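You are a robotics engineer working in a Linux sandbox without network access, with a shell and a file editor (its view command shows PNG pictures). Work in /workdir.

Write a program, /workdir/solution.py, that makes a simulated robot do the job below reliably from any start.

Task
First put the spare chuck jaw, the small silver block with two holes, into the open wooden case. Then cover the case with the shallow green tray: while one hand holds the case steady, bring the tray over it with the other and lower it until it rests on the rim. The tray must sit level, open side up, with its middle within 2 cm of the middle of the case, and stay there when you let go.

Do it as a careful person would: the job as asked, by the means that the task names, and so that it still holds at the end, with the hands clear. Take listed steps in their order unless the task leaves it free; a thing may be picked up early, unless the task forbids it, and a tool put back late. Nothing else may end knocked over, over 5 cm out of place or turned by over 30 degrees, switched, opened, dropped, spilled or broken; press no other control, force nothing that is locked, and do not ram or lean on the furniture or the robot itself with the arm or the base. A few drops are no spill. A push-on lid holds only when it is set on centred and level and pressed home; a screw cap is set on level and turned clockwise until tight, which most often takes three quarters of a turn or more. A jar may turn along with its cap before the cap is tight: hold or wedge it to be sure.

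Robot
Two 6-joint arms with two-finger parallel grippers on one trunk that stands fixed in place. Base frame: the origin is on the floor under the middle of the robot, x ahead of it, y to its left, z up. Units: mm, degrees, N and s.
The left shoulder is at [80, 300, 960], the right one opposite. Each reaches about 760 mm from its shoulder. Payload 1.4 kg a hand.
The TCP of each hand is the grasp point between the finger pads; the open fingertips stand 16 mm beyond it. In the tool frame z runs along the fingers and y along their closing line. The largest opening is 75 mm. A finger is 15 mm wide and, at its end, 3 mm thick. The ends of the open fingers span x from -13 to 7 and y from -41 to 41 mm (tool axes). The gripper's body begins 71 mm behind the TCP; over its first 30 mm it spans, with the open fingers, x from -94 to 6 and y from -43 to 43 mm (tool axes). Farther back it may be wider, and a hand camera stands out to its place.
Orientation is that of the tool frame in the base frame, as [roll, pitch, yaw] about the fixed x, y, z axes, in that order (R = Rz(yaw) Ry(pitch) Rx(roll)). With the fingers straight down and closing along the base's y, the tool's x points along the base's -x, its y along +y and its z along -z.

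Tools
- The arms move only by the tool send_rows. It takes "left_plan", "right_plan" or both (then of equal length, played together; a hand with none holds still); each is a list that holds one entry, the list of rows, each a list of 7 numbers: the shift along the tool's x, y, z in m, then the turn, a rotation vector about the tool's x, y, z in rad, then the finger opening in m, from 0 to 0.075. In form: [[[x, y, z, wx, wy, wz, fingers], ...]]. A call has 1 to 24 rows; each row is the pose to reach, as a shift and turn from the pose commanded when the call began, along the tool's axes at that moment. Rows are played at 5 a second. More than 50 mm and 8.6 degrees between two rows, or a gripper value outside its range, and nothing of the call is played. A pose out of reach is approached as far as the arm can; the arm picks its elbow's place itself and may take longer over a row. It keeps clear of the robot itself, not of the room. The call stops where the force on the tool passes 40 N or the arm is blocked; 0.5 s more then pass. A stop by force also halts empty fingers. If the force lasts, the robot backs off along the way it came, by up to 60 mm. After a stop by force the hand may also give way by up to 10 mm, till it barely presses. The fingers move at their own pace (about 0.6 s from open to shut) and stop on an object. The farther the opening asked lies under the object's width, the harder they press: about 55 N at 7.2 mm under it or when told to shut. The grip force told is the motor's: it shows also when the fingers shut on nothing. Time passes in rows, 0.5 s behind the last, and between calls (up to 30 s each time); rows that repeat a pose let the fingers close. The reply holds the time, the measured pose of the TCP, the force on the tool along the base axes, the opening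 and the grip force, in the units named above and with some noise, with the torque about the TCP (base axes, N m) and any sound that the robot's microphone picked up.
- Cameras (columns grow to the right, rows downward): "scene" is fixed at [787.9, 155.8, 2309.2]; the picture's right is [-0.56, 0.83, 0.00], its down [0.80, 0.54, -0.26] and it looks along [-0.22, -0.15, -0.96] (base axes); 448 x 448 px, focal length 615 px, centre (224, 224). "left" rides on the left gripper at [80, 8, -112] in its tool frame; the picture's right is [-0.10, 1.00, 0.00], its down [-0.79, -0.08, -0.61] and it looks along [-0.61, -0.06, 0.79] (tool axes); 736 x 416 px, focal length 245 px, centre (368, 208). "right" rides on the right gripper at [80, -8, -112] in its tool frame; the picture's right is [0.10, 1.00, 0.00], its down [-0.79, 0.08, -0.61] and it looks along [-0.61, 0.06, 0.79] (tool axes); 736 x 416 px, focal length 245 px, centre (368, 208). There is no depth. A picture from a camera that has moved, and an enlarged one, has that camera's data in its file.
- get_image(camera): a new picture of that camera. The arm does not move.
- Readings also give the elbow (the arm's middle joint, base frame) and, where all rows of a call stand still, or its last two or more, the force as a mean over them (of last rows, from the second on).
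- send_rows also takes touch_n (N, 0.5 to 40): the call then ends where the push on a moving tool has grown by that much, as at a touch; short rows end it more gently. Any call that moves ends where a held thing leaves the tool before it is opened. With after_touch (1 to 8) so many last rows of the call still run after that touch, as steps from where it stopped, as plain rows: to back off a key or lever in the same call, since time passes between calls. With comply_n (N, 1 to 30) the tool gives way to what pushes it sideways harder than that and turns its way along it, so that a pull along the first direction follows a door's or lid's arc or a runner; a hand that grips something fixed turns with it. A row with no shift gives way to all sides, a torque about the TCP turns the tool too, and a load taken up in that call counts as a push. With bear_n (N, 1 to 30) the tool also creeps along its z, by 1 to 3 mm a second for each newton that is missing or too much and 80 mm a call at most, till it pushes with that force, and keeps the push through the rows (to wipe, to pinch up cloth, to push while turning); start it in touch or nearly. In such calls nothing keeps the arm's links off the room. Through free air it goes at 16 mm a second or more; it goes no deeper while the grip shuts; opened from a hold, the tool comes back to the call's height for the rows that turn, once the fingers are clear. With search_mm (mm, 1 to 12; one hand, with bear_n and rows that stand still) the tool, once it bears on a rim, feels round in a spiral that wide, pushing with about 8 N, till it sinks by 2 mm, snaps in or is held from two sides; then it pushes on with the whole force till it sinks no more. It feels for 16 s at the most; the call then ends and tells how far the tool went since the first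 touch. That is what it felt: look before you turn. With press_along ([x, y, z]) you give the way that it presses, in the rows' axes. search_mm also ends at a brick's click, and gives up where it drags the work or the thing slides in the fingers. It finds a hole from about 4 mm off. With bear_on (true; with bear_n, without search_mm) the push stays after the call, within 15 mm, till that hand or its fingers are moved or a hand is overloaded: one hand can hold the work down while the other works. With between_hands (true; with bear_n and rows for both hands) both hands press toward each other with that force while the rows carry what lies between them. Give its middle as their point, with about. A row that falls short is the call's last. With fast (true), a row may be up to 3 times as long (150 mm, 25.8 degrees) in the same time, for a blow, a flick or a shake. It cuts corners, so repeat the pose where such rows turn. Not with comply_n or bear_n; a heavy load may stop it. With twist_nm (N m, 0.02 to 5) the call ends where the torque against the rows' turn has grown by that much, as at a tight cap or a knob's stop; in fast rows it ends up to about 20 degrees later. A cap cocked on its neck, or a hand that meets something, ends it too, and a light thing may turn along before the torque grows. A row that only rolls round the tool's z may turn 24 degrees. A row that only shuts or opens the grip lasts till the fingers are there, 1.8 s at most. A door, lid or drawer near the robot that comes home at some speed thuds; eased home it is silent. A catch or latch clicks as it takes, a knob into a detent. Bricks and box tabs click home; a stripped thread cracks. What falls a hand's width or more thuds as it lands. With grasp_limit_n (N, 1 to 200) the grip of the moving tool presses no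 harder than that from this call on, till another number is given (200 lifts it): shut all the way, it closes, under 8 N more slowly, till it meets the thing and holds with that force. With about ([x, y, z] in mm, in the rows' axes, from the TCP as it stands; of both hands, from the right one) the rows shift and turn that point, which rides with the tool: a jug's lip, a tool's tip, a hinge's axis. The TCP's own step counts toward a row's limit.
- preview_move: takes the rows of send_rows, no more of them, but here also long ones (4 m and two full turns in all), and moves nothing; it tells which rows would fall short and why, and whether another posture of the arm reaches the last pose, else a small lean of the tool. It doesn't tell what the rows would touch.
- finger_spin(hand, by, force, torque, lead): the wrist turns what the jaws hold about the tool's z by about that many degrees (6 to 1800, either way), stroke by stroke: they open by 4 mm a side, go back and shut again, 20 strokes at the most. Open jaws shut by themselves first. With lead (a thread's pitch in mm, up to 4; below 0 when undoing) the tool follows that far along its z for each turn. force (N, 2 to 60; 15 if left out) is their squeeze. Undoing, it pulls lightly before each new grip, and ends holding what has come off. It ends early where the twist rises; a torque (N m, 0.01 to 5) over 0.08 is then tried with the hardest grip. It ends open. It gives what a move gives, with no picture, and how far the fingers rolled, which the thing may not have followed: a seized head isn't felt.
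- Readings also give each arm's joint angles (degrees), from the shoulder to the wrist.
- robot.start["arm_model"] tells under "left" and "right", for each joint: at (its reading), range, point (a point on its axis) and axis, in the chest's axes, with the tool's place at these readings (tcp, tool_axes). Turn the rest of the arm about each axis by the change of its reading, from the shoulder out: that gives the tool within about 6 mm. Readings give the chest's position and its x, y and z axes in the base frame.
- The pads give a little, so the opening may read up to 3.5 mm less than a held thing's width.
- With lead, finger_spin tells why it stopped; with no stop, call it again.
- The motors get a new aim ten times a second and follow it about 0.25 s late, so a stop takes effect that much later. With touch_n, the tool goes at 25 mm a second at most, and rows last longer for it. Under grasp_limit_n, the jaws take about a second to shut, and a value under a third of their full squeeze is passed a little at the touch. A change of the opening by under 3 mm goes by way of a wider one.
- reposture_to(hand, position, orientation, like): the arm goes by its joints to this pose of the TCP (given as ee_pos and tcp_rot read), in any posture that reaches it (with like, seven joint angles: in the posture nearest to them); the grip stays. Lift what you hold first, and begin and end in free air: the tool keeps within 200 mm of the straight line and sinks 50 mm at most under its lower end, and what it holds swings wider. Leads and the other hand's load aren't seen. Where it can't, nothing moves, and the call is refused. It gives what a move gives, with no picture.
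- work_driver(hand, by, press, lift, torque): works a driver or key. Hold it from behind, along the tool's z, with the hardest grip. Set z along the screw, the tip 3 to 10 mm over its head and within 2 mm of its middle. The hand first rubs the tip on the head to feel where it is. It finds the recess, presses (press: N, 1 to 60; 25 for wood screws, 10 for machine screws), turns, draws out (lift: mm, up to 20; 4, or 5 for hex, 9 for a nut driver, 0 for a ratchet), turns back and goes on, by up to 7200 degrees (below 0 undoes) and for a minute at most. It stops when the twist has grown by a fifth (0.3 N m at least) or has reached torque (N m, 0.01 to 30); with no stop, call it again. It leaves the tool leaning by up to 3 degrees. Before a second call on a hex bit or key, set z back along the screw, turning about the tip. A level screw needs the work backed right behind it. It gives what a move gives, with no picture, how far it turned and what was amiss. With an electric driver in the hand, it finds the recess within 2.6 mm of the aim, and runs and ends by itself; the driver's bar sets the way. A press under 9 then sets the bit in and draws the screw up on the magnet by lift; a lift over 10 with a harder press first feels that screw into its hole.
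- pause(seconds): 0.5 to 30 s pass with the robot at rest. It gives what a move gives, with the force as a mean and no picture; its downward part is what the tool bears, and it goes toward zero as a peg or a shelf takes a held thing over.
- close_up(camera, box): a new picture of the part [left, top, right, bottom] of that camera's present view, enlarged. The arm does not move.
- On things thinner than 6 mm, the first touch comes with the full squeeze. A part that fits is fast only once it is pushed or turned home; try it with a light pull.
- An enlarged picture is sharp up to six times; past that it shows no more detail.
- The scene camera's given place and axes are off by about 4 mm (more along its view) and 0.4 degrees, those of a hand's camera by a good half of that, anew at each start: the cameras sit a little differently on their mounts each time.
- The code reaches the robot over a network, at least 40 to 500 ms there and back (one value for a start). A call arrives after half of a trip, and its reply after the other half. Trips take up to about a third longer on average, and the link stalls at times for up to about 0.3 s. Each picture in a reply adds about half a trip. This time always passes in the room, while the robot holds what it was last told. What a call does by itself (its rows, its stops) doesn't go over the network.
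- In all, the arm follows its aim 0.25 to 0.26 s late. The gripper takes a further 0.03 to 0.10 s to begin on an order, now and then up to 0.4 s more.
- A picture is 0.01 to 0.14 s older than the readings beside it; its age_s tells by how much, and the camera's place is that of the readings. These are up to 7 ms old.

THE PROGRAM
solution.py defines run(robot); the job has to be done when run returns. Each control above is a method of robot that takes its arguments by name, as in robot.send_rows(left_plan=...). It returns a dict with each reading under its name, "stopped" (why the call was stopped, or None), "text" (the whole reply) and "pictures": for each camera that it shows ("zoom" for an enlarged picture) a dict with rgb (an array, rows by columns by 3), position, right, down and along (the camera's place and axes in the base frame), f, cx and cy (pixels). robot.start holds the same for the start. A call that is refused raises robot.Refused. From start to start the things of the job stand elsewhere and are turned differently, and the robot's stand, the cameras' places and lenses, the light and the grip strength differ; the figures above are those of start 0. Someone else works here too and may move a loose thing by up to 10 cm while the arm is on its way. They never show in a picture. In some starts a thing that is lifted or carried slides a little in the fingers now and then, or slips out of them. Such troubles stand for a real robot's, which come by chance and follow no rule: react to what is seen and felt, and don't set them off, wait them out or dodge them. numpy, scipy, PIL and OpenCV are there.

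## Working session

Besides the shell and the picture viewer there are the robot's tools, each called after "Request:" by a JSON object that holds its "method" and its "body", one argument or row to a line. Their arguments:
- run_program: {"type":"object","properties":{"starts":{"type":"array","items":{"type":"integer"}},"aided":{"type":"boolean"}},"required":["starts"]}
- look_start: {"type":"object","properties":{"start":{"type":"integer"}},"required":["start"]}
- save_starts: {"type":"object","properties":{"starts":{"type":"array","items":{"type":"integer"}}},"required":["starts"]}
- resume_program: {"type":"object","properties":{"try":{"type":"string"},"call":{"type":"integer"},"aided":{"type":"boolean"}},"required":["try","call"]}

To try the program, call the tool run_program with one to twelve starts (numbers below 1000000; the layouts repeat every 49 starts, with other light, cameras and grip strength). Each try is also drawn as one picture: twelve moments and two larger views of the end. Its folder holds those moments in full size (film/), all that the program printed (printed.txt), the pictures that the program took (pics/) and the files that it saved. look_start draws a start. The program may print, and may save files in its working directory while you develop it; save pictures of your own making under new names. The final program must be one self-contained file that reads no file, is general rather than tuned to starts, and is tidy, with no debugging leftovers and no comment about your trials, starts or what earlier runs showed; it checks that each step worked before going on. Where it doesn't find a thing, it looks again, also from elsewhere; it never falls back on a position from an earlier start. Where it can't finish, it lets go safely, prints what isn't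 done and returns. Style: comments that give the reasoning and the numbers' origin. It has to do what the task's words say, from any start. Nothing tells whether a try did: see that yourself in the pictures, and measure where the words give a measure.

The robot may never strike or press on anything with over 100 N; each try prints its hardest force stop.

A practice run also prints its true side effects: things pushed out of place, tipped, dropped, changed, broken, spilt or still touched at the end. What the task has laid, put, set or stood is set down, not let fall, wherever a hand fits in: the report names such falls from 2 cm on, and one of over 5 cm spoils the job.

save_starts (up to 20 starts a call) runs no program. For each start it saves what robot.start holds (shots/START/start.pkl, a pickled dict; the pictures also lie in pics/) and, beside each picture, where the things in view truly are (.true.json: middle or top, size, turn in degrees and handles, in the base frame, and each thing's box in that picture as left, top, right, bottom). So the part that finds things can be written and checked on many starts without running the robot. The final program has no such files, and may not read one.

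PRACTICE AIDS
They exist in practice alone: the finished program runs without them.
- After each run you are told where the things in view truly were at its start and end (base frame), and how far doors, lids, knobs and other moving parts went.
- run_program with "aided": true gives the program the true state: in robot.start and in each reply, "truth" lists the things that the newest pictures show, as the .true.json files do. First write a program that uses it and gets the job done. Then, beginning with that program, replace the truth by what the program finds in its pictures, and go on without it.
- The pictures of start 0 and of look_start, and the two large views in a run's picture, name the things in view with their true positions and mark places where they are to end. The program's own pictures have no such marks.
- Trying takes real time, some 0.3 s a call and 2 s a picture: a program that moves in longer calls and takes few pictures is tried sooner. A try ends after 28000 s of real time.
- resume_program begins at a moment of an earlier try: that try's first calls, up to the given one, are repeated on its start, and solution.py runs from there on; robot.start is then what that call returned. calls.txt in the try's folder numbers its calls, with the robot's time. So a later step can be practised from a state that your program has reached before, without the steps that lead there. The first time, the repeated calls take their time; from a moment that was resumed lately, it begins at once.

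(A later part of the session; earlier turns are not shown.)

```bash
cd /workdir && cat src/c_plan.py src/d_calib.py
```

```text
# ---------------------------------------------------------------- what is in the way

class Block:
    """An upright prism with a rounded rectangle for its foot, solid or just a wall round that foot."""

    def __init__(self, T, size, top, wall=0.0, rounding=0.0):
        self.T = standing(T[:2, 3], heading(T), 0.0)
        self.half, self.top, self.wall, self.rounding = np.array(size[:2]) / 2, top, wall, rounding

    def distance(self, balls):
        local = apply(inv(self.T), balls[..., :3])
        over = abs(local[..., :2]) - self.half + self.rounding
        x, y = over[..., 0], over[..., 1]
        flat = np.hypot(np.maximum(x, 0), np.maximum(y, 0)) + np.minimum(np.maximum(x, y), 0) - self.rounding
        if self.wall:
            flat = abs(flat + self.wall / 2) - self.wall / 2
        above = local[..., 2] - self.top
        inside = np.minimum(np.maximum(flat, above), 0)
        return np.hypot(np.maximum(flat, 0), np.maximum(above, 0)) + inside - balls[..., 3]


def clearance(balls, blocks):
    return np.min([block.distance(balls).min(-1) for block in blocks], 0)


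def solid(T, size, more=0.0):
    top = apply(T, corners(size))[:, 2].max() + more
    return Block(T, size, top, rounding=9.0 if size is TRAY else 0.0)


def walls_of(case):
    return Block(case, CASE, RIM, CASE_WALL)


# The machines are bolted down, so they keep their places relative to the deburrer's axis.
# Each is x, y, length in x, length in y, top, rounding, as measured in pictures.
MACHINES = ((0, 0, 104, 104, 942, 52),         # deburrer
            (0, 0, 130, 130, 814, 0),          # its foot
            (-58, 0, 50, 64, 876, 0),          # its switch box
            (-94, 0, 28, 36, 860, 0),          # its switch
            (-75, 295, 20, 20, 893, 10),       # the length gauge's knob
            (-50, 295, 84, 32, 862, 0),        # its slide
            (-48, 455, 106, 410, 816, 0),      # its plate
            (-78, 590, 46, 110, 848, 0),       # its display
            (10, 800, 174, 224, 822, 0),       # parts scale
            (330, 300, 420, 1500, 1300, 0),    # tube rack, press and all else at the back
            (-300, -680, 1200, 400, 1500, 0))  # the lathe's control panel to the right
ROBOT_BEAM = Block(np.eye(4), (220, 770), 925)
RIM_LEVEL = Block(np.eye(4), (5000, 5000), RIM)


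def machine_blocks(axis):
    return [Block(standing(axis + (x, y), 0), (dx, dy), top, rounding=r)
            for x, y, dx, dy, top, r in MACHINES] + [ROBOT_BEAM]


def bench_edge(blocks):
    """The x of the bench's near edge: 380 mm in front of the deburrer, which is the first of the blocks."""
    return blocks[0].T[0, 3] - 380


# ---------------------------------------------------------------- choosing grasps

# A calibrated hand arrives within about 5 mm; each open finger is given twice that and a little more.
JAW_PLAY, CASE_OPEN, TRAY_OPEN = 12.0, 34.0, 38.0
JAW_LOOSE = 9.0        # play of each finger on letting go inside the case
CASE_LOOSE = 24.0      # opening to let go of the case: the inner finger moves towards the tray
OVER_RIM = 30.0        # height at which hands and loads pass over the case's rim
STAND_OFF = 52.0       # a hand stops and looks this far before a grasp, its fingertips still above the thing
LIFT = 45.0            # a load goes straight up first; the soft arm takes some 25 mm of that to get it off the bench
ASIDE = 20.0           # the holding hand overhangs the tray's place, so the tray comes down from this far to the side
DROOP = 3.0            # degrees by which the tray's far side hangs down from a pinch on its wall
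GOOD_SLACK = 12.0      # the motors' readings are off by up to 5 degrees, so this much is wanted from a joint's end
REGRASP = 0.7          # what is left of a plan's merit if it needs a second grasp
TWISTS, ROLLS = (0, -12, 12, -24, 24, -36, 36), (0, -9, 9, -18, 18, -27, 27)      # of a hand on the jaw


def grade(*shares):
    """Merit of a choice from its margins, each as a share of the wanted one. The worst counts most.
    It is 1.1 at best, and a choice with none above 0 cannot be carried out."""
    shares = np.clip(np.broadcast_arrays(*shares), -5.0, 1.0)
    return shares.min(0) * (1 + 0.1 * shares.mean(0))


def reach(arm, *poses):
    """The least margin of the joints at these poses, as a share of the wanted one."""
    return np.min([arm.slack(T) for T in poses], 0) / GOOD_SLACK


def reach_in(arm, T):
    """That margin on the way in to a grasp and up from it."""
    return reach(arm, backed(T, STAND_OFF), T, raised(T, LIFT))


def pick_merit(arm, T, opening, blocks):
    """Merit of hand poses for taking a thing off the bench or standing it there."""
    back = backed(T, STAND_OFF)
    free = np.minimum(clearance(arm.body(T, opening), blocks), clearance(arm.body(back, opening), blocks))
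    return grade(reach_in(arm, T), free / 16) * arm.trust(back)


def loose_opening(size):
    return TRAY_OPEN if size is TRAY else size[1] + 2 * JAW_PLAY


def plan_spot(arm, held, size, near, blocks, suits=lambda spots: 1.1):
    """Where to stand a load on the bench, given the hand's pose in its frame: merit and the load's pose.
    Spots close to the pose `near` are preferred, and `suits` may grade them for what is to follow."""
    choices = combinations(range(-200, 201, 40), range(-200, 201, 40), range(-180, 180, 30))
    spots = np.array([standing(near[:2, 3] + (x, y), heading(near) + yaw) for x, y, yaw in choices])
    usable = (spots[:, 0, 3] > bench_edge(blocks) + 60) & (reach_in(arm, spots @ held) > 0)
    if not usable.any():
        return 0.0, None
    spots, (x, y, yaw) = spots[usable], choices[usable].T
    merit = np.minimum(pick_merit(arm, spots @ held, loose_opening(size), blocks), suits(spots))
    merit = np.minimum(merit, grade(clearance(placed(spots, box_balls(size)), blocks) / 25))
    merit *= np.exp(-np.hypot(x, y) / 1500 - abs(yaw) / 1500)
    return merit.max(), spots[merit.argmax()]


def squared(G):
    """A grasp in the jaw's frame once the fingers have shut, which turns and shifts the jaw square between them."""
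    return pose(G[:3, 3] * [1, 0, 1], turn_between(G[:3, 1], [0, np.sign(G[1, 1]), 0]) @ G[:3, :3])


def jaw_grasps(size):
    """Grasps across the jaw's width, in its frame, with the width that the fingers have to clear and a factor
    on their merit. In a tight spot or at the end of its reach a hand may come twisted or rolled, and towards one
    end. The grasps that differ only in twist and roll follow each other, the square one first."""
    places = (0, -12, 12, -22, 22) if size[0] > 60 else (0,)
    choices = combinations((0, 180), (-15, 0, 10, 20, 28, 35, 42, 48), places, TWISTS, ROLLS)
    grasps = np.array([pose([x, 0, size[2] - 14], tool(yaw + twist, lean, roll)) for yaw, lean, x, twist, roll in choices])
    # The part of the jaw's two sides that lies between the fingers, give or take 3 mm, is centred between them.
    sides = combinations(np.linspace(-.5, .5, 21), (-.5, .5), np.linspace(0, 1, 11)) * size
    x, y, z = np.moveaxis((sides - grasps[:, None, :3, 3]) @ grasps[:, :3, :3], -1, 0)
    least, most = (np.interp(-z, -FINGER[:, 0], FINGER[:, k]) for k in (1, 2))
    y = np.ma.masked_where((z > FINGER[0, 0] + 3) | (x < least - 3) | (x > most + 3), y)
    low, high = y.min(1).data, y.max(1).data
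    grasps[:, :3, 3] += grasps[:, :3, 1] * (low + high)[:, None] / 2
    # The lower fingertip stays 7 mm over the bench.
    tips = placed(grasps, as_balls(combinations(FINGER[0, 1:3], (-35, 35), FINGER[0, :1])))
    grasps[:, 2, 3] += np.maximum(7 - tips[..., 2].min(1), 0)
    _, lean, x, twist, roll = abs(choices.T)
    return grasps, high - low, np.exp(-lean / 500 - x / 150 - twist / 100 - roll / 70)


def over_rim(T):
    """Where a hand is before it lowers the jaw to the case's floor, with the hand then at T."""
    return raised(T, CASE[2] - CASE_FLOOR + OVER_RIM)


def plan_jaw_place(arm, held, size, case, blocks):
    """Where in the case to stand the jaw, given the hand's pose in the jaw's frame: merit and the jaw's pose."""
    choices = combinations((0, -16, 16, -32, 32), (0, -16, 16, -32, 32), range(0, 360, 15))
    places = case @ np.array([standing((x, y), yaw, CASE_FLOOR) for x, y, yaw in choices])
    margin = reach(arm, places @ held, over_rim(places @ held))
    usable = margin > 0.3 * np.clip(margin.max(), 0, 1)
    if not usable.any():
        return 0.0, None
    places, (x, y, _) = places[usable], choices[usable].T
    walls = walls_of(case)
    free = np.minimum(clearance(arm.body(places @ held, size[1] + 2 * JAW_LOOSE), [walls] + blocks),
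                      clearance(placed(places, box_balls(size, 80.0)), [walls]))
    merit = grade(margin[usable], free / 22) * np.exp(-np.hypot(x, y) / 2000) * arm.trust(over_rim(places @ held))
    return merit.max(), places[merit.argmax()]


def rank_picks(arms, poses, spans, ease, blocks):
    """The better ways to take the jaw up with a hand at one of these poses, best first: merit, arm, number, opening."""
    picks, best = [], 0.0
    for opening, arm in itertools.product((58.0, 66.0, 75.0, 52.0, 46.0), arms):
        play = (opening - spans) / 2 / JAW_PLAY
        hope = grade(play, reach_in(arm, poses)) * ease
        worth = np.flatnonzero((play < 1.5) & (hope > 0.6 * best))
        if len(worth):
            merit = np.minimum(hope[worth], pick_merit(arm, poses[worth], opening, blocks) * ease[worth])
            picks += [(m, arm, k, opening) for m, k in zip(merit, worth) if m > 0]
            best = max(best, merit.max())
    return sorted(picks, key=lambda pick: -pick[0])


JawPlan = collections.namedtuple("JawPlan", "merit hand grasp opening spot", defaults=(0.0,) + (None,) * 4)


def plan_jaw(arms, jaw, size, case, blocks):
    """How to get the jaw into the case. If no one grasp suits both its place and the case,
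    the plan has a spot on the bench at which to stand it for a second grasp."""
    grasps, spans, ease = jaw_grasps(size)
    around = blocks + [solid(case, CASE)]
    picks = rank_picks(arms, jaw @ grasps, spans, ease, blocks + [walls_of(case)] if jaw[2, 3] > BENCH else around)

    @functools.lru_cache(None)
    def place_merit(arm, k):
        return plan_jaw_place(arm, grasps[k], size, case, blocks)[0]

    best = JawPlan()
    for merit, arm, k, opening in picks:
        if merit <= best.merit:
            break
        merit = min(merit, place_merit(arm, k - k % (len(TWISTS) * len(ROLLS))) * ease[k])
        if merit > best.merit:
            best = JawPlan(merit, arm, grasps[k], opening)
    if picks and picks[0][0] * REGRASP > best.merit:
        merit, arm, k, opening = picks[0]
        seconds = [(other, pose((size[2] - 14) * UP, tool(0, lean))) for other in arms for lean in (10, 28)]
        merits = [plan_jaw_place(other, second, size, case, blocks)[0] for other, second in seconds]
        other, second = seconds[np.argmax(merits)]
        between_grasps, spot = plan_spot(arm, squared(grasps[k]), size, jaw, around,
                                         lambda spots: pick_merit(other, spots @ second, loose_opening(size), around))
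        merit = min(merit, max(merits), between_grasps) * REGRASP
        if merit > best.merit:
            best = JawPlan(merit, arm, grasps[k], opening, spot)
    return best


def tray_grasps(arm):
    """Pinches on a long wall of the tray, in its frame, and a factor on their merit. The middle is best, as the
    tray's weight cannot swing it between the pads there. For reach the hand leans along the wall, and takes hold
    nearer its own end; that brings its camera down, which has to stay off the tray."""
    choices = combinations((-1, 1), (0, 180), (-10, 0, 10, 20, 28, 35, 42, 50), (0, 25, 50, 75, 100))
    grasps = np.array([pose([back if yaw else -back, side * (TRAY[1] / 2 - 2.5), 27.0], tool(yaw, lean))
                       for side, yaw, lean, back in choices])
    usable = clearance(placed(grasps, as_balls(*arm.camera_parts[0])), [solid(np.eye(4), TRAY)]) > 8
    return grasps[usable], np.exp(-choices[usable, 3] / 150 - abs(choices[usable, 2]) / 700)


def case_holds():
    """Pinches on a wall of the case next to a corner: a tray laid askew leaves that corner free.
    The hand leans out over the corner, so that the fingers' thick parts stay away from the tray.
    The fingertips reach 17 mm under the rim, and the fingers clear the next wall's rim by 6 mm."""
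    holds = []
    for wall, end, lean in itertools.product((0, 90, 180, 270), (-1, 1), (36, 44, 52)):
        cos, tan = np.cos(np.radians(lean)), np.tan(np.radians(lean))
        tip = [end * (CASE[0] / 2 - CASE_WALL - 17 * tan - 6 / cos), (CASE[1] - CASE_WALL) / 2, CASE[2] - 17]
        holds.append(standing((0, 0), wall, 0) @ pose(tip, tool(90 + 90 * end, lean)) @ pose([-6, 0, -16]))
    return np.array(holds)


# The grasp is in the tray's frame, the hold in the case's. A plan with no hold has its goal on the bench.
TrayPlan = collections.namedtuple("TrayPlan", "merit grasp goal hold", defaults=(0.0,) + (None,) * 3)


def plan_tray_move(arm, tray, near, blocks, next_grasp=None):
    """How to stand the tray on the bench near a pose, and so that it suits the next grasp if one is given."""
    def suits(spots):
        return 1.1 if next_grasp is None else pick_merit(arm, spots @ next_grasp, TRAY_OPEN, blocks)

    grasps, ease = tray_grasps(arm)
    pick = pick_merit(arm, tray @ grasps, TRAY_OPEN, blocks) * ease
    best = TrayPlan()
    for k in np.argsort(-pick)[:8]:
        if 0.8 * pick[k] > best.merit:
            merit, spot = plan_spot(arm, grasps[k], TRAY, near, blocks, suits)
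            best = max(best, TrayPlan(min(merit, pick[k]), grasps[k], spot), key=lambda plan: plan.merit)
    return best


def plan_cover(left, right, tray, case, blocks):
    """Choose together the left hand's grasp on the tray, the tray's heading on the rim and the right hand's hold.
    If the grasp that reaches the case cannot be had where the tray stands, the plan is to turn the tray first."""
    around = blocks + [solid(case, CASE)]
    grasps, ease = tray_grasps(left)
    goals = np.array([standing(case[:2, 3], yaw, RIM) for yaw in range(0, 360, 5)])
    # To lay the drooping tray level, the hand has to lean outwards from its wall.
    T = goals[:, None] @ np.array([moved(G, [0, 0, 0, -DROOP * np.sign(G[1, 3]), 0, 0], G[:3, 3]) for G in grasps])
    above = [shifted(T, OVER_RIM * UP + side * ASIDE * goals[:, None, :3, 1]) for side in (-1, 1)]
    # The gauge's knob ends just under the rim; the tray may pass over it, but rather not.
    under = clearance(placed(goals, box_balls(TRAY)), blocks)[:, None]
    lay = grade(reach(left, T, backed(T, STAND_OFF), *above), 0.55 + under / 40, under / 4)
    lay *= left.trust(raised(T, OVER_RIM)) * np.exp(-np.array([[gap(tray, goal)[1]] for goal in goals]) / 3000)

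    holds = case_holds()
    holding = right.body(case @ holds, CASE_WALL)
    hold = pick_merit(right, case @ holds, CASE_OPEN, blocks + [solid(tray, TRAY, CASE[2] + OVER_RIM)])
    beside = np.array([clearance(holding, [solid(goal, TRAY, 8)]) for goal in goals])
    steady = np.maximum(np.minimum(grade(beside / 14), hold), 0)[:, None, :]

    def best_with(pick):
        carry = np.maximum(np.minimum(lay, pick) * ease, 0)[:, :, None]
        hope = np.minimum(carry, steady) * (1 + 0.1 * (carry + steady))
        best = TrayPlan()
        for t, g, h in zip(*np.unravel_index(np.argsort(-hope, axis=None)[:2000], hope.shape)):
            if hope[t, g, h] <= best.merit:
                break
            carrying = left.body(T[t, g], TRAY_OPEN)
            merit = hope[t, g, h] * min(1.0, between(carrying, holding[h]) / 70, clearance(carrying, blocks) / 14)
            if merit > best.merit:
                best = TrayPlan(merit, grasps[g], goals[t], holds[h])
        return best

    direct, ideal = best_with(pick_merit(left, tray @ grasps, TRAY_OPEN, around)), best_with(1.1)
    if ideal.merit * REGRASP > direct.merit:
        move = plan_tray_move(left, tray, tray, around, ideal.grasp)
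        if move.merit * REGRASP > direct.merit:
            return move
    return direct


# ---------------------------------------------------------------- where a hand truly is

class Calibration:
    """Learns how far a hand is from where its motors say, from what its camera sees of things that the scene
    camera has placed. The error is taken as a Gaussian process: an offset of each joint and of the scene
    camera, which carry over to all postures, and a rest that only holds for postures nearby."""

    JOINTS = np.array([1.5, 1.5, 2.0, 2.0, 2.5, 3.5])      # standard deviations, degrees
    SCENE = np.array([7.0, 7.0, 0.0, 0.0, 0.0, 0.5])       # these as three shifts and three turns
    REST, NEARBY = np.array([3.0, 3.0, 3.0, 1.0, 1.0, 1.0]), 35.0
    NOISE = np.array([1.5, 1.5, 1.5, 0.6, 0.6, 0.6])       # of one sighting, however sharp its picture

    def __init__(self, arm):
        self.arm, self.sightings, self.weights = arm, [], []

    def posture(self, read):
        """The joint angles, and how the hand's pose answers to each offset."""
        q = self.arm.joints(read)
        T = self.arm.tool_pose(q)
        slopes = [difference(T, self.arm.tool_pose(q + 0.1 * e)) / 0.1 for e in np.diag(self.JOINTS)]
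        return q, np.hstack([np.transpose(slopes), np.diag(self.SCENE)])

    def covariance(self, a, b):
        near = np.exp(-0.5 * ((a[0] - b[0]) ** 2).sum() / self.NEARBY ** 2)
        return a[1] @ b[1].T + near * np.diag(self.REST ** 2)

    def error(self, read):
        here = self.posture(read)
        return sum((self.covariance(here, there) @ w for (there, _, _), w in zip(self.sightings, self.weights)),
                   np.zeros(6))

    def true(self, read):
        return moved(read, self.error(read), read[:3, 3])

    def reading(self, T):
        """What the motors will read when the hand is truly at T."""
        read = T
        for _ in range(2):
            read = moved(T, -self.error(read), T[:3, 3])
        return read

    def learn(self, read, fit):
        """Take in a fit that began at the thing's known pose, with the hand taken to be at true(read).
        The thing seems to have moved one way by as much as the hand is out the other way."""
        blur = np.linalg.inv(np.eye(6) + fit.weight @ np.diag(self.NOISE ** 2))
        self.sightings.append((self.posture(read), blur @ fit.weight, blur @ (fit.weight @ self.error(read) - fit.pull)))
        postures, weights, pulls = zip(*self.sightings)
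        system = np.block([[weight @ self.covariance(a, b) for b in postures] for a, weight in zip(postures, weights)])
        self.weights = np.linalg.solve(np.eye(len(system)) + system, np.concatenate(pulls)).reshape(-1, 6)
        offsets = sum(slopes.T @ w for (_, slopes), w in zip(postures, self.weights))
        self.arm.offsets, self.arm.shift = offsets[:6] * self.JOINTS, offsets[6:9] * self.SCENE[:3]
```

```bash
cd /workdir && cat src/e_hand.py
```

```text
# ---------------------------------------------------------------- moving a hand

class Setback(Exception):
    """A step did not work out. The hands let go safely and the job goes on from a new look."""


# The most that a row moves, in mm and degrees; rows are played at five a second.
BRISK, STEADY, GENTLE = (36.0, 7.0), (20.0, 4.5), (5.0, 2.0)
KEEP_OFF = 28.0        # clearance wanted on the way: the arm trails its aim and cuts corners

# What a hand carries: its name, its size, its pose in the tool frame, and the opening when it was taken up.
Load = collections.namedtuple("Load", "name size pose width")


def paced(curve, pace):
    """Poses along curve(0 ... 1), evenly spaced for the pace but for a soft start and end."""
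    knots = np.linspace(0, 1, 13)
    poses = [curve(t) for t in knots]
    rows = np.cumsum([0] + [max(np.array(gap(a, b)) / pace) + 1e-6 for a, b in zip(poses, poses[1:])])
    steps = np.ones(int(rows[-1] * 1.05 + 2))
    steps[[0, -1]] = 0.5
    return np.array([curve(t) for t in np.interp(np.cumsum(steps) / steps.sum() * rows[-1], rows, knots)])


def straight(A, B, pace):
    return paced(lambda t: blend(A, B, t), pace)


def joint_ways(arm, A, B, pace):
    """Ways from A to B along which the joints move evenly, so that they are in reach throughout: directly,
    then by way of postures with the arm lifted and drawn in more and more. A way is a list of legs."""
    a, b = arm.joints(A), arm.joints(B)
    lifts = [np.array([0, -up, bend, 0, 0, 0]) for up, bend in
             ((0, 0), (7, 0), (12, 10), (14, 0), (22, 12), (20, 24), (24, 0), (34, 24))]

    @functools.lru_cache(None)
    def leg(start, end):
        return paced(lambda t: arm.tool_pose((1 - t) * np.array(start) + t * np.array(end)), pace)

    for i, j in sorted(itertools.product(range(len(lifts)), repeat=2), key=lambda ij: sum(ij) + max(ij)):
        stops = [tuple(q) for q in (a, a + lifts[i], b + lifts[j], b)]
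        yield [leg(start, end) for start, end in zip(stops, stops[1:]) if start != end]


def level_ways(arm, A, B, pace):
    """Ways from A to B that keep a load level. The wrist swings round the shoulder: evenly, then in arcs that
    rise or bend in or out, and with the load's turn made early or late."""
    ends = np.array([apply(T, WRIST_CENTRE) - arm.base for T in (A, B)])
    swings, radii = np.degrees(np.arctan2(ends[:, 1], ends[:, 0])), np.hypot(ends[:, 0], ends[:, 1])
    # The load turns the way round that the wrist's roll can follow, which may be the long way.
    R, change = B[:3, :3] @ A[:3, :3].T, arm.joints(B) - arm.joints(A)
    degrees = np.degrees(np.arctan2(R[1, 0] - R[0, 1], R[0, 0] + R[1, 1]))
    degrees += 360 * round((change[0] - change[5] - degrees) / 360)
    unturned = pose(B[:3, 3], turn(UP, -degrees) @ B[:3, :3])

    def curve(bend, early, rise, t):
        arc = 4 * t * (1 - t)
        R = turn(UP, degrees * (t + early * arc / 4)) @ blend(A, unturned, t)[:3, :3]
        wrist = turn(UP, swings @ (1 - t, t)) @ [radii @ (1 - t, t) + bend * arc, 0, ends[:, 2] @ (1 - t, t) + rise * arc]
        return pose(arm.base + wrist - R @ WRIST_CENTRE, R)

    for shape in itertools.product((0, -50, 50, -100, -150), (0, 0.9, -0.9), (10, 50, 110)):
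        yield [paced(functools.partial(curve, *shape), pace)]


class Hand(Arm):
    """One arm of the robot. Poses given to it and by it are true ones, as far as its calibration knows."""

    def __init__(self, robot, name, readings):
        super().__init__(name)
        self.robot, self.readings = robot, readings
        self.calibration = Calibration(self)
        self.opening = 75.0     # as ordered
        self.load = None
        self.aim = self.T       # the pose that it last set out for
        self.way_out = None     # while it is in close quarters: a pose in the clear, straight from here

    @property
    def read(self):
        R = Rotation.from_euler("xyz", self.readings[self.name + "_tcp_rot"], degrees=True).as_matrix()
        return pose(self.readings[self.name + "_ee_pos"], R)

    @property
    def T(self):
        return self.calibration.true(self.read)

    @property
    def width(self):
        return max(0.0, float(self.readings[self.name + "_grip_width"]))

    @property
    def carried(self):
        """The load's pose."""
        return self.T @ self.load.pose

    def carries(self, name):
        return self.load is not None and self.load.name == name

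    def balls(self, T):
        """Arm, hand and load with the hand at T."""
        body = self.body(T, max(self.width, self.opening))
        return np.concatenate([body, placed(T @ self.load.pose, box_balls(self.load.size))], -2) if self.load else body

    def failure(self, what):
        """A Setback that lies with this hand's pose, so the next plan will rather have another."""
        self.doubts.append(self.aim)
        return Setback(f"the {self.name} hand {what}")

    def play(self, poses, **options):
        """Go through poses; tells why the robot stopped, if it did. Rows count from where the hand was told
        to be, which it trails by some mm. Counting them from the reading makes up for that."""
        reads = [self.read] + [self.calibration.reading(T) for T in poses]
        for k in range(0, len(poses), 24):
            steps = [inv(reads[k]) @ read for read in reads[k + 1:k + 25]]
            rows = [[*(S[:3, 3] / 1000), *np.radians(rotvec(S[:3, :3])), self.opening / 1000] for S in steps]
            reply = self.robot.send_rows(**{self.name + "_plan": [np.round(rows, 5).tolist()]}, **options)
            self.readings.update(reply)
            if self.load and self.width < 0.5 * self.load.width:
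                # What has fallen may lie round the fingers, so they leave straight up.
                self.way_out = raised(self.T if self.way_out is None else self.way_out, STAND_OFF)
                lost, self.load = self.load, None
                raise Setback(f"the {lost.name} has slipped out of the {self.name} hand")
            if reply["stopped"]:
                return reply["stopped"]
        return None

    def follow(self, poses):
        if stopped := self.play(poses):
            raise self.failure(f"was stopped ({stopped})")

    def move(self, T):
        self.follow(straight(self.T, T, STEADY))

    def settle(self, T, within):
        """Take out what friction and sag leave of a move."""
        for _ in range(4):
            distance, angle = gap(self.T, T)
            if distance < within and angle < within / 2:
                break
            self.move(T)

    def fingers(self, opening, **options):
        self.opening = opening
        self.play([self.T], **options)

    def overhead(self, T, blocks):
        """The pose above T at which hand and load would pass over the case; drawn in, if the arm is too short."""
        balls = self.balls(T)
        rise = RIM + OVER_RIM - (balls[:, 2] - balls[:, 3]).min()
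        if rise < OVER_RIM / 2:
            return T
        backs = np.array([0, 25, 50, 80, 120])
        tops = np.array([shifted(T, rise * UP + back * self.inward(T)) for back in backs])
        free = clearance(self.balls(np.linspace(T, tops, 7)[1:]), blocks).min(0)
        merit = grade(reach(self, tops), free / np.clip(clearance(balls, blocks), 5, KEEP_OFF)) - backs / 1000
        return tops[merit.argmax()]

    def rise(self, blocks):
        """Get out from among the things."""
        here = self.T
        if (top := self.overhead(here, blocks)) is not here:
            self.move(top)

    def cross(self, T, blocks, other):
        """Go to T by the first way that keeps off the blocks and the other arm, or else by the best."""
        start, neighbour = self.T, other.balls(other.T)
        pace = STEADY if self.load or gap(start, T)[0] < 120 else BRISK
        ways = joint_ways(self, start, T, pace)
        if self.carries("tray"):
            ways = itertools.chain(level_ways(self, start, T, pace), ways)

        def margins(poses):
            balls = self.balls(poses)
            spaces = [block.distance(balls).min(-1) for block in blocks]
            spaces.append(between(self.body(poses, self.width), neighbour) - 15)
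            if self.load:
                spaces.append(box_distance(poses @ self.load.pose, self.load.size, neighbour))
            return np.stack(spaces + [self.slack(poses) / GOOD_SLACK * KEEP_OFF * 1.5], -1)

        ends = np.array([start, T])
        at_ends = margins(ends)
        least, best = KEEP_OFF - 8, None
        for legs in ways:
            poses = np.concatenate(legs or [ends])
            # Close to an end no more can be asked for than there is at that end.
            from_ends = np.linalg.norm(poses[:, None, :3, 3] - ends[:, :3, 3], axis=-1)
            wanted = np.minimum((at_ends + 0.15 * from_ends[..., None] - 5).min(1), KEEP_OFF)
            lack = (wanted - margins(poses)).max()
            if lack < least - 2:
                least, best = lack, legs
            if least < 3:
                break
        if best is None:
            raise self.failure("found no free way")
        for leg in best:
            self.follow(leg)

    def approach(self, T):
        """Go to T slowly, in steps that each aim back at the straight line; tells how many mm short of T
        something resisted. Friction hides a light touch in the force, but the soft arm (about 0.5 N a mm)
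        shows it by falling behind. Getting under way against friction takes up to 20 mm by itself."""
        way = unit(T[:3, 3] - self.T[:3, 3])
        left = (T[:3, 3] - self.T[:3, 3]) @ way
        behind, wound, limit = 0.0, 0.0, 28.0
        while left > 3 and behind < limit:
            step = min(left, 12.0)
            stopped = self.play(straight(self.T, shifted(T, (step - left) * way), GENTLE), touch_n=20)
            before, left = left, (T[:3, 3] - self.T[:3, 3]) @ way
            missed = step - (before - left)
            if missed < 0.3 * step:
                behind, wound, limit = 0.0, 0.0, 15.0
            else:
                behind, wound = behind + missed, 0.0 if stopped else wound + missed
        if left > 3 and wound:
            # Take the push back, or the hand would spring forward as it opens.
            self.play(straight(self.T, shifted(self.T, -0.8 * wound * way), STEADY))
        return left

    def grasp(self, T, *widths, force=200):
        """Come from the stand-off to T and shut the fingers on something that has one of these widths."""
        self.way_out = backed(T, STAND_OFF)
        self.settle(self.way_out, 6)
        if self.approach(T) > 8:
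            raise self.failure("met something on its way in")
        self.settle(T, 3.5)
        self.fingers(0.0, grasp_limit_n=force)
        # The pads give, so the opening may read up to 3.5 mm less than the width.
        if not any(max(1.0, width - 4.5) < self.width < width + 3 for width in widths):
            raise self.failure(f"shut to {self.width:.0f} mm instead of {widths[0]:.0f}")

    def lift(self, name, size, T):
        """Take up the thing at pose T that the fingers have shut on."""
        self.load, self.way_out = Load(name, size, inv(self.T) @ T, self.width), None
        self.move(raised(self.T, LIFT))

    def set_down(self, T):
        """Lower the load, which should come to rest with the hand at T. Tells how far above T it did."""
        return self.approach(raised(T, -28)) - 28

    def back_out(self):
        """Leave close quarters by the way out, slowly at first."""
        if self.way_out is not None:
            way_out, self.way_out = self.way_out, None
            self.approach(blend(self.T, way_out, 30 / max(gap(self.T, way_out)[0], 30)))
            self.move(way_out)

    def release(self, opening):
        self.load = None
        self.fingers(min(opening, 75.0))
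        self.back_out()
```

```bash
cd /workdir && sed -n 1,280p src/f_job.py
```

```text
# ---------------------------------------------------------------- the job

# Until the machines are found: nothing on the bench's front half is higher than the case.
UNKNOWN_ROOM = [RIM_LEVEL, ROBOT_BEAM, Block(standing((1560, 0), 0), (2000, 3000), 1300),
                Block(standing((300, -850), 0), (1200, 400), 1500)]
JAW_LOW, JAW_HIGH = np.array([230.0, -540.0]), np.array([760.0, 360.0])     # where the jaw is looked for
JAW_LIES = (JAW, JAW[[0, 2, 1]], JAW[[2, 1, 0]])    # its size upright or upside down, on a side, on an end
MIDWAY = (BENCH + RIM) / 2
CENTRED = 14.0         # of the 20 mm allowed between the middles, the rest is kept for the error of measuring
ROUNDS = 18            # of a look and a step; three are enough when nothing goes wrong


def footprint(T, size, more=30.0):
    """Points all over a thing and a little round it."""
    return apply(T, combinations(*(np.linspace(-half - more, half + more, 6) for half in size[:2] / 2), (0, size[2])))


class Job:
    def __init__(self, robot):
        self.robot = robot
        self.troubles = (Setback, robot.Refused, ValueError)
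        readings = dict(robot.start)
        self.hands = self.left, self.right = Hand(robot, "left", readings), Hand(robot, "right", readings)
        self.first_picture = robot.start["pictures"]["scene"]
        self.white = {name: View(picture).grey() for name, picture in robot.start["pictures"].items()}
        self.machines = None
        self.at = {}            # poses of what stands free, as the scene camera has them
        self.home = {}          # where the jaw and the tray were first taken from
        self.sizes = {"jaw": JAW, "case": CASE, "tray": TRAY}
        self.jaw_handled = self.jaw_in = self.jaw_set_down = self.tray_laid = False
        self.retakes = 3        # tries left to pick up a jaw that has fallen into the case

    def other(self, hand):
        return self.left if hand is self.right else self.right

    def blocks(self, *without):
        things = [solid(T, self.sizes[name]) for name, T in self.at.items() if name not in without]
        return (self.machines or UNKNOWN_ROOM) + things

    # ---- going about

    def travel(self, hand, T):
        """Take a hand to T, crossing above the case's rim. The case may no longer be where it was seen,
        so it is looked at again before the hand goes any lower."""
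        hand.aim, blocks = T, self.blocks("case") + ([walls_of(self.at["case"])] if "case" in self.at else [])
        hand.rise(blocks)
        top = hand.overhead(T, blocks)
        hand.cross(top, blocks + [RIM_LEVEL], self.other(hand))
        if top is not T:
            hand.settle(top, 8)
            self.check("case")
            hand.move(T)

    def look_at(self, hand, point, like=None):
        """Take a hand's camera to where the things round a point show well: in a posture near that
        of the pose `like`, or else looking down steeply."""
        towards = np.degrees(np.arctan2(*(point - hand.base)[1::-1]))
        choices = combinations(towards + np.arange(-75, 76, 25), (10, 22, 34, 46), (300, 340))
        # The fingers hide least of what lies a little beyond their tips, 14 degrees off their direction.
        poses = np.array([pose(point, tool(yaw, lean)) @ pose(distance * np.array([0.25, 0, -0.97]) - [80, 0, -112])
                          for yaw, lean, distance in choices])
        balls, other = hand.balls(poses), self.other(hand)
        merit = grade(reach(hand, poses), clearance(balls, self.blocks()) / 55, clearance(balls, [RIM_LEVEL]) / OVER_RIM,
                      between(balls, other.balls(other.T)) / 90) * hand.trust(poses)
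        cost = 3 * choices[:, 1] if like is None else np.linalg.norm(hand.joints(poses) - hand.joints(like), axis=1)
        self.travel(hand, poses[np.argmax(merit * np.exp(-cost / 600))])

    def park(self, points):
        """Fold the arms to where they hide the least of these points from the scene camera."""
        for hand in self.hands:
            # A load is kept over the bench. Staying put is only a choice for a hand that is folded already.
            least_x = bench_edge(self.machines) + 40 - hand.base[0] if hand.load else -np.inf
            poses = [hand.T] * bool(gap(hand.T, pose(hand.base))[0] < 300)
            for swing in hand.side * np.array([45, 20, 70, 0, 88, -20]):
                radius = np.clip(least_x / np.cos(np.radians(swing)), 250, 800)
                poses.append(pose(hand.base + turn(UP, swing) @ [radius, 0, 80], tool(swing, 25)))
            poses, in_view = np.array(poses), []
            for T in poses:
                view = View(self.first_picture)
                view.hide(hand, T, 75, 15)
                in_view.append(view.covers(points) + 0.1 - gap(T, hand.T)[0] / 20000)
            merit = grade(reach(hand, poses), clearance(hand.balls(poses), self.blocks()) / 40) * hand.trust(poses)
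            best = poses[np.argmax(merit * in_view)]
            if gap(best, hand.T)[0] > 20:
                self.travel(hand, best)

    def lift(self, hand, name, T):
        self.home.setdefault(name, self.at.pop(name))
        hand.lift(name, self.sizes[name], T)

    def put_down(self, hand, spot=None):
        """Stand a hand's load on the bench: at this spot, or else near where it came from."""
        name, held = hand.load.name, inv(hand.load.pose)
        if spot is None:
            merit, spot = plan_spot(hand, held, hand.load.size, self.home[name], self.blocks())
            if merit <= 0:
                raise Setback(f"there is no room to put the {name} down")
        self.travel(hand, raised(spot @ held, LIFT))
        self.stand(hand, spot)

    def stand(self, hand, spot):
        """Lower a hand's load to the spot under it and let go. It may hang 30 mm lower than known and still be held."""
        name, hand.way_out = hand.load.name, hand.T
        if hand.set_down(spot @ inv(hand.load.pose)) > 35:
            raise hand.failure(f"could not lower the {name} to the bench")
        self.at[name], hand.way_out = spot, backed(hand.T, STAND_OFF)
        hand.release(loose_opening(hand.load.size))

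    # ---- looking

    def prepare(self, view, own=None):
        """Set a picture's white and mark the arms in it. A hand is where its own camera expects it."""
        view.white = self.white[own.name if own else "scene"]
        for hand in self.hands:
            view.hide(hand, hand.T, hand.width, 2 if hand is own else 8 if hand.calibration.sightings else 14)
            if hand.carries("jaw"):
                view.paint(apply(hand.carried, corners(hand.load.size)), 6, view.hidden)
        return view

    def scene_view(self, points=None):
        """A picture of the scene camera, enlarged to these points if any are given."""
        if points is None:
            return self.prepare(View(self.robot.get_image(camera="scene")["pictures"]["scene"]))
        whole = View(self.first_picture)
        pixels = whole.project(points)[0]
        side = int(np.clip(np.ptp(pixels, axis=0).max(), whole.size.min() / 6, whole.size.min()))
        corner = np.clip((pixels.max(0) + pixels.min(0) - side) / 2, 0, whole.size - side).astype(int)
        box = [int(v) for v in (*corner, *(corner + side))]
        return self.prepare(View(self.robot.close_up(camera="scene", box=box)["pictures"]["zoom"]))

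    def hand_view(self, hand):
        view = View(self.robot.get_image(camera=hand.name)["pictures"][hand.name])
        view.T = hand.T @ inv(hand.read) @ view.T
        return self.prepare(view, hand)

    def check(self, name):
        """Make sure that the case or the tray is still in its place, as far as the scene camera sees it."""
        T, view = self.at[name], self.scene_view()
        if name == "case":
            view = view.without_tray()
        fit = fit_from_afar(view, name, T, 14)
        stirred = fit.seen > 100 and gap(fit.T, T)[0] > 12
        # A shift by 35 mm leaves 0.7 of a shape's overlap with itself.
        if stirred or (view.covers(footprint(T, self.sizes[name], 0)) > 0.3 and overlap(view, name, T) < 0.7):
            raise Setback(f"the {name} has been moved")

    def sight(self, hand, name):
        """Check the case or the tray, then learn from how it shows in a hand's camera where that hand is.
        Of a tray that lies aslant the scene camera knows too little; then it is the hand that places it."""
        self.check(name)
        T, view = self.at[name], self.hand_view(hand)
        aslant = tilt(T) > 1
        wide = aslant or not hand.calibration.sightings
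        sigma, scope, limits = ([15] * 3 + [5] * 3, 56, (40, 12)) if wide else ([8, 8, 6, 2, 2, 2], 40, (22, 6))
        fit = fit_outline(view, name, T, sigma, hand.T[:3, 3], scope)
        too_far = np.greater(gap(T @ inv(fit.T) @ hand.T, hand.T), limits).any()
        if too_far or fit.share < 0.55 or fit.seen < 120 or overlap(view, name, fit.T) < 0.72:
            hand.calibration = Calibration(hand)      # the fault may lie in what it has learnt
            raise hand.failure(f"does not see the {name} where it should be")
        if aslant:
            self.at[name] = fit.T
        else:
            hand.calibration.learn(hand.read, fit)

    def calibrate(self, hand, name, like=None):
        self.look_at(hand, apply(self.at[name], self.sizes[name][2] / 2 * UP), like)
        self.sight(hand, name)

    # ---- finding the things; each finder notes the pose and tells whether it found one

    def find_case(self, view):
        """With the tray on it little of the case shows, so it is first looked for closely where it was."""
        def accept(view, fit):
            found = fit is not None and fit.share > 0.6 and fit.seen > 150 and overlap(view, "case", fit.T) > 0.7
            if found:
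                self.at["case"] = standing(fit.T[:2, 3], heading(fit.T))
            return found

        if "tray" in self.home:
            close = self.scene_view(footprint(self.at["case"], CASE)).without_tray()
            if accept(close, fit_from_afar(close, "case", self.at["case"])):
                return True
        view = view.without_tray()
        return accept(view, search_box(view, "case"))

    def find_tray(self, view):
        """The tray stands on the bench. Once it has been lifted it may also lie on the rim or lean on something."""
        lifted = "tray" in self.home
        if (fit := search_box(view, "tray", MIDWAY if lifted else BENCH)) is None:
            return False
        close = self.scene_view(footprint(fit.T, TRAY, 40))
        if lifted:
            fit = fit_freely(close, fit.T)
        if tilt(fit.T) < 7:
            z = RIM if fit.T[2, 3] > MIDWAY else BENCH
            fit = fit_from_afar(close, "tray", standing(close.at_height(fit.T, z)[:2, 3], heading(fit.T), z))
            fit.T = standing(fit.T[:2, 3], heading(fit.T), z)
        if fit.share > 0.6:
            self.at["tray"] = fit.T
        return fit.share > 0.6

    def find_jaw(self, view, low=JAW_LOW, high=JAW_HIGH, enlarge=True):
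        """Search a picture for the jaw; finds in a whole picture of the scene camera are tried in an enlarged one.
        Its sockets are a sure sign, but once it has been handled it may have fallen over."""
        finds = []
        for size, marked in [(JAW, True)] + [(size, False) for size in JAW_LIES if self.jaw_handled]:
            for score, T in search_jaw(view, low, high, size, marked):
                if score < 0.2 or clearance(as_balls(raised(T, 10)[None, :3, 3], 5), self.blocks()) < 0:
                    continue
                if enlarge:
                    close = self.scene_view(footprint(T, size, 60))
                    score, T = (search_jaw(close, T[:2, 3] - 25, T[:2, 3] + 25, size, marked, 1.0) or [(0, T)])[0]
                if score > 0.45:
                    finds.append((score, T, size))
            if finds and marked:
                break
        return self.note_jaw(finds)

    def note_jaw(self, finds):
        if finds:
            _, self.at["jaw"], self.sizes["jaw"] = max(finds, key=lambda find: find[0])
        return bool(finds)

    def find_jaw_in_case(self, view):
        """The jaw's smallest face has 1280 mm2; half of that is taken as a sign of it."""
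        self.jaw_in = self.jaw_handled and foreign_area(view, self.at["case"]) > 640
        return self.jaw_in

    def find_fallen_jaw(self, view):
        """Place the jaw on the case's floor. Nothing else lies there, so faint edges will do.
        Upright it looks much as on its side, and is taken to be so: that is the wider of the two."""
        case = self.at["case"]
        view.hidden |= ~opening_of(view, case)
        finds = [(score, T, size) for size in JAW_LIES[1:] for score, T in
                 search_jaw(view, case[:2, 3] - 110, case[:2, 3] + 110, size, False, floor=BENCH + CASE_FLOOR) if score > 0.2]
        return self.note_jaw(finds)

    def find_jaw_by_hand(self):
        """The scene camera cannot see behind the case's walls, nor silver against the same grey: look from nearby."""
        hand = self.right
        self.calibrate(hand, "case")
        if self.find_jaw_in_case(self.hand_view(hand)):
            return True
        for xy in combinations((570.0, 400.0), (-340, -120, 100)):
            self.look_at(hand, np.append(xy, BENCH))
            if self.find_jaw(self.hand_view(hand), xy - 150, xy + 150, enlarge=False):
                return True
        return False

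    def first_missing(self, view):
        """Find the things in a picture of the scene camera; gives the name of the first that does not show."""
        if self.machines is None:
            if (axis := search_machines(view)) is None:
                return "deburrer"
            self.machines = machine_blocks(axis)
        if not self.find_case(view):
            return "case"
        if not self.find_tray(view):
            return "tray"
        if self.jaw_in or self.left.load or self.right.load:
            return None
        self.at.pop("jaw", None)
        return None if self.find_jaw_in_case(view) or self.find_jaw(view) else "jaw"

    def survey(self):
        """Find all that is needed, with the arms out of the way; if anything is missed, with them elsewhere."""
        bench = combinations(np.linspace(280, 700, 8), np.linspace(-420, 680, 18), [BENCH + JAW[2]])
        points = np.vstack([bench] + [footprint(T, self.sizes[name]) for name, T in self.at.items()])
        for _ in range(3):
            self.park(points)
            view = self.scene_view()
            if (missing := self.first_missing(view)) is None:
                return
            points = points[view.sample(view.hidden, view.project(points)[0]) > 0]
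            if len(points) == 0:
                break
        if missing != "jaw" or not self.find_jaw_by_hand():
            raise Setback(f"the {missing} was not found")
```

```bash
cd /workdir && sed -n 280,520p src/f_job.py; cat dev_x6.py; cat build.sh lg.sh
```

```text
            raise Setback(f"the {missing} was not found")

    # ---- the jaw

    def sight_jaw(self, hand):
        """Find the jaw in the picture of a hand that is about to take it. That tells where the hand is, too.
        Inside the case the near wall hides it from that camera; there the hand goes by the case."""
        jaw, size, before = self.at["jaw"], self.sizes["jaw"], hand.T
        if jaw[2, 3] > BENCH:
            self.sight(hand, "case")
            return jaw
        self.check("case")
        score, seen = fit_jaw(self.hand_view(hand), jaw, size)
        # The jaw's own edges score 0.6 and more, chance edges up to 0.45.
        if score < 0.5 or gap(seen, jaw)[0] > 30:
            raise hand.failure("does not see the jaw where it was")
        middle = size[2] / 2 * UP
        hand.calibration.learn(hand.read, point_fit(apply(jaw, middle), apply(seen, middle), before[:3, 3]))
        seen = hand.T @ inv(before) @ seen
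        return standing(seen[:2, 3], heading(seen))

    def take_jaw(self):
        """Pick the jaw up. If the case needs another grasp than its place allows, stand it elsewhere for that."""
        size = self.sizes["jaw"]
        while True:
            merit, hand, grasp, opening, spot = plan_jaw(self.hands, self.at["jaw"], size, self.at["case"],
                                                         self.blocks("jaw", "case"))
            if merit <= 0:
                raise Setback("no hand can get at the jaw")
            if hand.calibration.sightings:
                break
            # What this teaches about the arm changes what it can reach, so the plan is made again.
            self.calibrate(hand, "case", self.at["jaw"] @ grasp)
        hand.opening = opening
        self.travel(hand, backed(self.at["jaw"] @ grasp, STAND_OFF))
        jaw = self.sight_jaw(hand)
        self.jaw_handled, self.jaw_set_down = True, False
        hand.grasp(jaw @ grasp, *JAW[1:])
        self.lift(hand, "jaw", hand.T @ inv(squared(inv(jaw) @ hand.T)))
        if spot is not None:
            self.put_down(hand, spot)

    def place_jaw(self, hand):
        """Stand the jaw on the case's floor. The next survey looks that it is there."""
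        size, held = hand.load.size, inv(hand.load.pose)
        merit, place = plan_jaw_place(hand, held, size, self.at["case"], self.blocks("case"))
        if merit <= 0:
            self.put_down(hand)
            raise Setback("the case cannot be reached with this grasp")
        above = over_rim(place @ held)
        self.travel(hand, above)
        self.sight(hand, "case")
        hand.settle(above, 6)
        hand.way_out = above
        # The jaw may have slid down in the fingers by up to 20 mm.
        if not -20 < hand.set_down(place @ held) < 25:
            raise hand.failure("did not feel the jaw come to rest on the case's floor")
        self.jaw_set_down = True
        hand.release(hand.width + 2 * JAW_LOOSE)

    def put_jaw_in(self):
        if "jaw" in self.at:
            self.take_jaw()
        for hand in self.hands:
            if hand.load:
                self.place_jaw(hand)

    def retake_jaw(self):
        """The jaw has slipped and fallen into the case. It is to be set down, so take it up again for that."""
        self.retakes -= 1
        self.jaw_in = False
        if not self.find_fallen_jaw(self.scene_view(footprint(self.at["case"], CASE, 0))):
            hand = self.hands[self.retakes % 2]       # each sees past another wall
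            self.calibrate(hand, "case")
            if not self.find_fallen_jaw(self.hand_view(hand)):
                raise Setback("it does not show how the jaw lies in the case")
        self.put_jaw_in()

    # ---- the tray

    def take_tray(self, grasp):
        """Pick the tray up. The fingers reach 34 mm down its wall; if it slides by a third of that
        or turns on the way up, it is stood back for a new grasp before it is carried anywhere."""
        hand = self.left
        self.travel(hand, backed(self.at["tray"] @ grasp, STAND_OFF))
        self.sight(hand, "tray")
        tray = self.at["tray"]
        hand.grasp(tray @ grasp, TRAY_WALL)
        self.lift(hand, "tray", tray)
        if not self.measure_tray_in_hand() or np.greater(gap(inv(hand.load.pose), grasp), (13, 12)).any():
            self.stand(hand, tray)
            raise Setback("the tray has slid in the fingers")

    def measure_tray_in_hand(self):
        """Tell from the hand's camera how the tray lies in the fingers; False if it does not show. A droop
        and a slide look much alike from there, but it droops by a few degrees only and may slide far."""
        hand = self.left
        fit = fit_outline(self.hand_view(hand), "tray", hand.carried, [8, 8, 20] + [2.5] * 3, hand.T[:3, 3], 80)
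        if fit.share > 0.6:
            hand.load = hand.load._replace(pose=inv(hand.T) @ fit.T)
        return fit.share > 0.6

    def tray_error(self):
        """How far to the side the scene camera has the carried tray from where the hand thinks it is."""
        tray = self.left.carried
        fit = fit_from_afar(self.scene_view(footprint(tray, TRAY, 40)), "tray", tray)
        return (fit.T - tray)[:3, 3] * (fit.share > 0.6 and fit.seen > 150)

    def move_tray(self, plan):
        """Stand the tray on the bench: off the case after a failed try, or turned for a better grasp."""
        if plan.merit <= 0:
            raise Setback("the left hand cannot get at the tray")
        self.left.opening = TRAY_OPEN
        self.calibrate(self.left, "tray", self.at["tray"] @ plan.grasp)
        self.take_tray(plan.grasp)
        self.put_down(self.left, plan.goal)

    def lay_tray(self, goal):
        """Bring the tray over the case and lower it until it rests on the rim, level and in the middle."""
        hand = self.left

        def hand_for(tray):
            hand.aim = tray @ inv(hand.load.pose)
            if reach(hand, hand.aim) < 0.2:
                raise hand.failure("does not reach over the case with the tray as it lies in the fingers")
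            return hand.aim

        def measure():
            if not self.measure_tray_in_hand():
                raise Setback("the tray does not show in the hand as it should")
            return self.tray_error()

        away = goal[:3, 1] * np.sign(goal[:3, 1] @ (goal[:3, 3] - self.right.T[:3, 3]))
        self.travel(hand, hand_for(shifted(goal, OVER_RIM * UP + ASIDE * away)))
        goal = shifted(goal, 3 * away)
        for _ in range(3):
            T = hand_for(shifted(goal, -measure()))
            hand.way_out = raised(T, OVER_RIM)
            hand.settle(raised(T, 18), 4)
            height = hand.set_down(T)
            error = measure()
            miss = np.linalg.norm(((hand.carried - goal)[:3, 3] + error)[:2])
            if abs(height) < 14 and miss < 8 and tilt(hand.carried) < 5:
                self.at["tray"], self.tray_laid, hand.way_out = goal, True, backed(hand.T, STAND_OFF)
                return
            hand.move(raised(hand.T, OVER_RIM))
        raise hand.failure("did not get the tray to rest in the middle of the rim")

    def plan_cover(self):
        plan = plan_cover(self.left, self.right, self.at["tray"], self.at["case"], self.machines)
        if plan.merit <= 0:
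            raise Setback("the hands cannot reach both the case and the tray")
        return plan

    def cover_case(self):
        left, right, case = self.left, self.right, self.at["case"]
        left.opening, right.opening = TRAY_OPEN, CASE_OPEN
        plan = self.plan_cover()
        if plan.hold is not None:
            if not right.calibration.sightings:
                self.calibrate(right, "case", case @ plan.hold)
            self.calibrate(left, "case", plan.goal @ plan.grasp)
            self.calibrate(left, "tray", self.at["tray"] @ plan.grasp)
            plan = self.plan_cover()      # again, with the errors of the arms known
        if plan.hold is None:
            self.move_tray(plan)
            return
        self.travel(right, backed(case @ plan.hold, STAND_OFF))
        self.sight(right, "case")
        # A hard pinch would tip the case to suit the fingers; 20 N on two pads is well over its weight.
        right.grasp(case @ plan.hold, CASE_WALL, force=20)
        self.take_tray(plan.grasp)
        self.lay_tray(plan.goal)
        left.release(TRAY_OPEN)
        right.release(CASE_LOOSE)

    # ---- the whole

    def get_clear(self):
        """After a setback the hands let go and leave close quarters. The jaw may stay in hand, the tray not."""
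        for hand in self.hands:
            if hand.opening == 0 and not hand.load:
                hand.release(hand.width + 14)
            hand.back_out()
        if self.left.carries("tray"):
            self.measure_tray_in_hand()
            self.find_case(self.scene_view())
            self.put_down(self.left)

    def next_step(self):
        """Look, and do what is next. True when nothing is left to do."""
        self.get_clear()
        self.survey()
        tray = self.at["tray"]
        offset = np.linalg.norm((tray - self.at["case"])[:2, 3])
        if self.tray_laid and tray[2, 3] == RIM and offset < CENTRED:
            print(f"Done: the jaw is in the case and the tray rests on the rim, {offset:.0f} mm from the middle.")
            if not self.jaw_set_down:
                print("Not as asked: the jaw fell into the case and could not be taken up again to be set down.")
            return True
        self.tray_laid = False
        if not self.jaw_in:
            self.put_jaw_in()
        elif not self.jaw_set_down and self.retakes:
            self.retake_jaw()
        elif tray[2, 3] != BENCH:
            self.move_tray(plan_tray_move(self.left, tray, self.home.get("tray", tray), self.blocks("tray")))
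        else:
            self.cover_case()
        return False

    def give_up(self):
        """Stand down what the hands hold, on the bench or else on whatever is under it, and say what is not done."""
        for hand in self.hands:
            with contextlib.suppress(*self.troubles):
                self.get_clear()
                if hand.load:
                    self.put_down(hand)
            with contextlib.suppress(*self.troubles):
                if hand.load:
                    hand.set_down(raised(hand.T, BENCH - hand.carried[2, 3]))
                    hand.way_out = backed(hand.T, STAND_OFF)
                    hand.release(hand.width + 14)
                hand.rise(self.blocks())
        if not self.jaw_in:
            print("Not done: the jaw is not in the case, and the case is not covered.")
        else:
            print("Not done: the jaw is in the case, but the tray was not seen to rest in the middle of the rim.")


def run(robot):
    job = Job(robot)
    for _ in range(ROUNDS):
        try:
            if job.next_step():
                return
        except job.troubles as setback:
            print(f"Setback: {setback}.")
    job.give_up()
from dev_lib import *
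ims=[]
for r in ('020_start36','021_start36'):
    p=sorted(glob.glob(f'runs/{r}/pics/*left.png'))[-1]; ims.append(pic(p)['rgb'][20:330,200:540])
for run in ('015_start36','015_start15','015_start16','015_start20','015_start25','017_start26','017_start32','017_start33','017_start38','015_start58'):
    for k,(p,v,d) in enumerate(views('runs/'+run)):
        if d['own'] and (L:=d['hands'][d['own']][2]) and L[0][0]<100:
            im=v.rgb.copy(); wire(v,d['hands'][d['own']][0]@L[1],L[0],im); ims.append(im[20:330,200:540]); break
save('x1',ims,4)
#!/bin/bash
cd /workdir; cat src/*.py > solution.py; [ "$1" = d ] && cat dbg/z_debug.py >> solution.py; python3 -m py_compile solution.py && wc -l solution.py
#!/bin/bash
# lg.sh run [m]: the log without routine lines (m: with moves)
f=/workdir/runs/$1/log.txt
if [ "$2" = m ]; then cat $f; else grep -v '^    t' $f; fi | grep -v 'prepare v[0-9]* *\(left\|right\)\? *$' | grep -v 'afar check\|overlap check\|search_box\|accept\|overlap sight\|find_tray\|find_case' | cut -c1-${W:-165}
```

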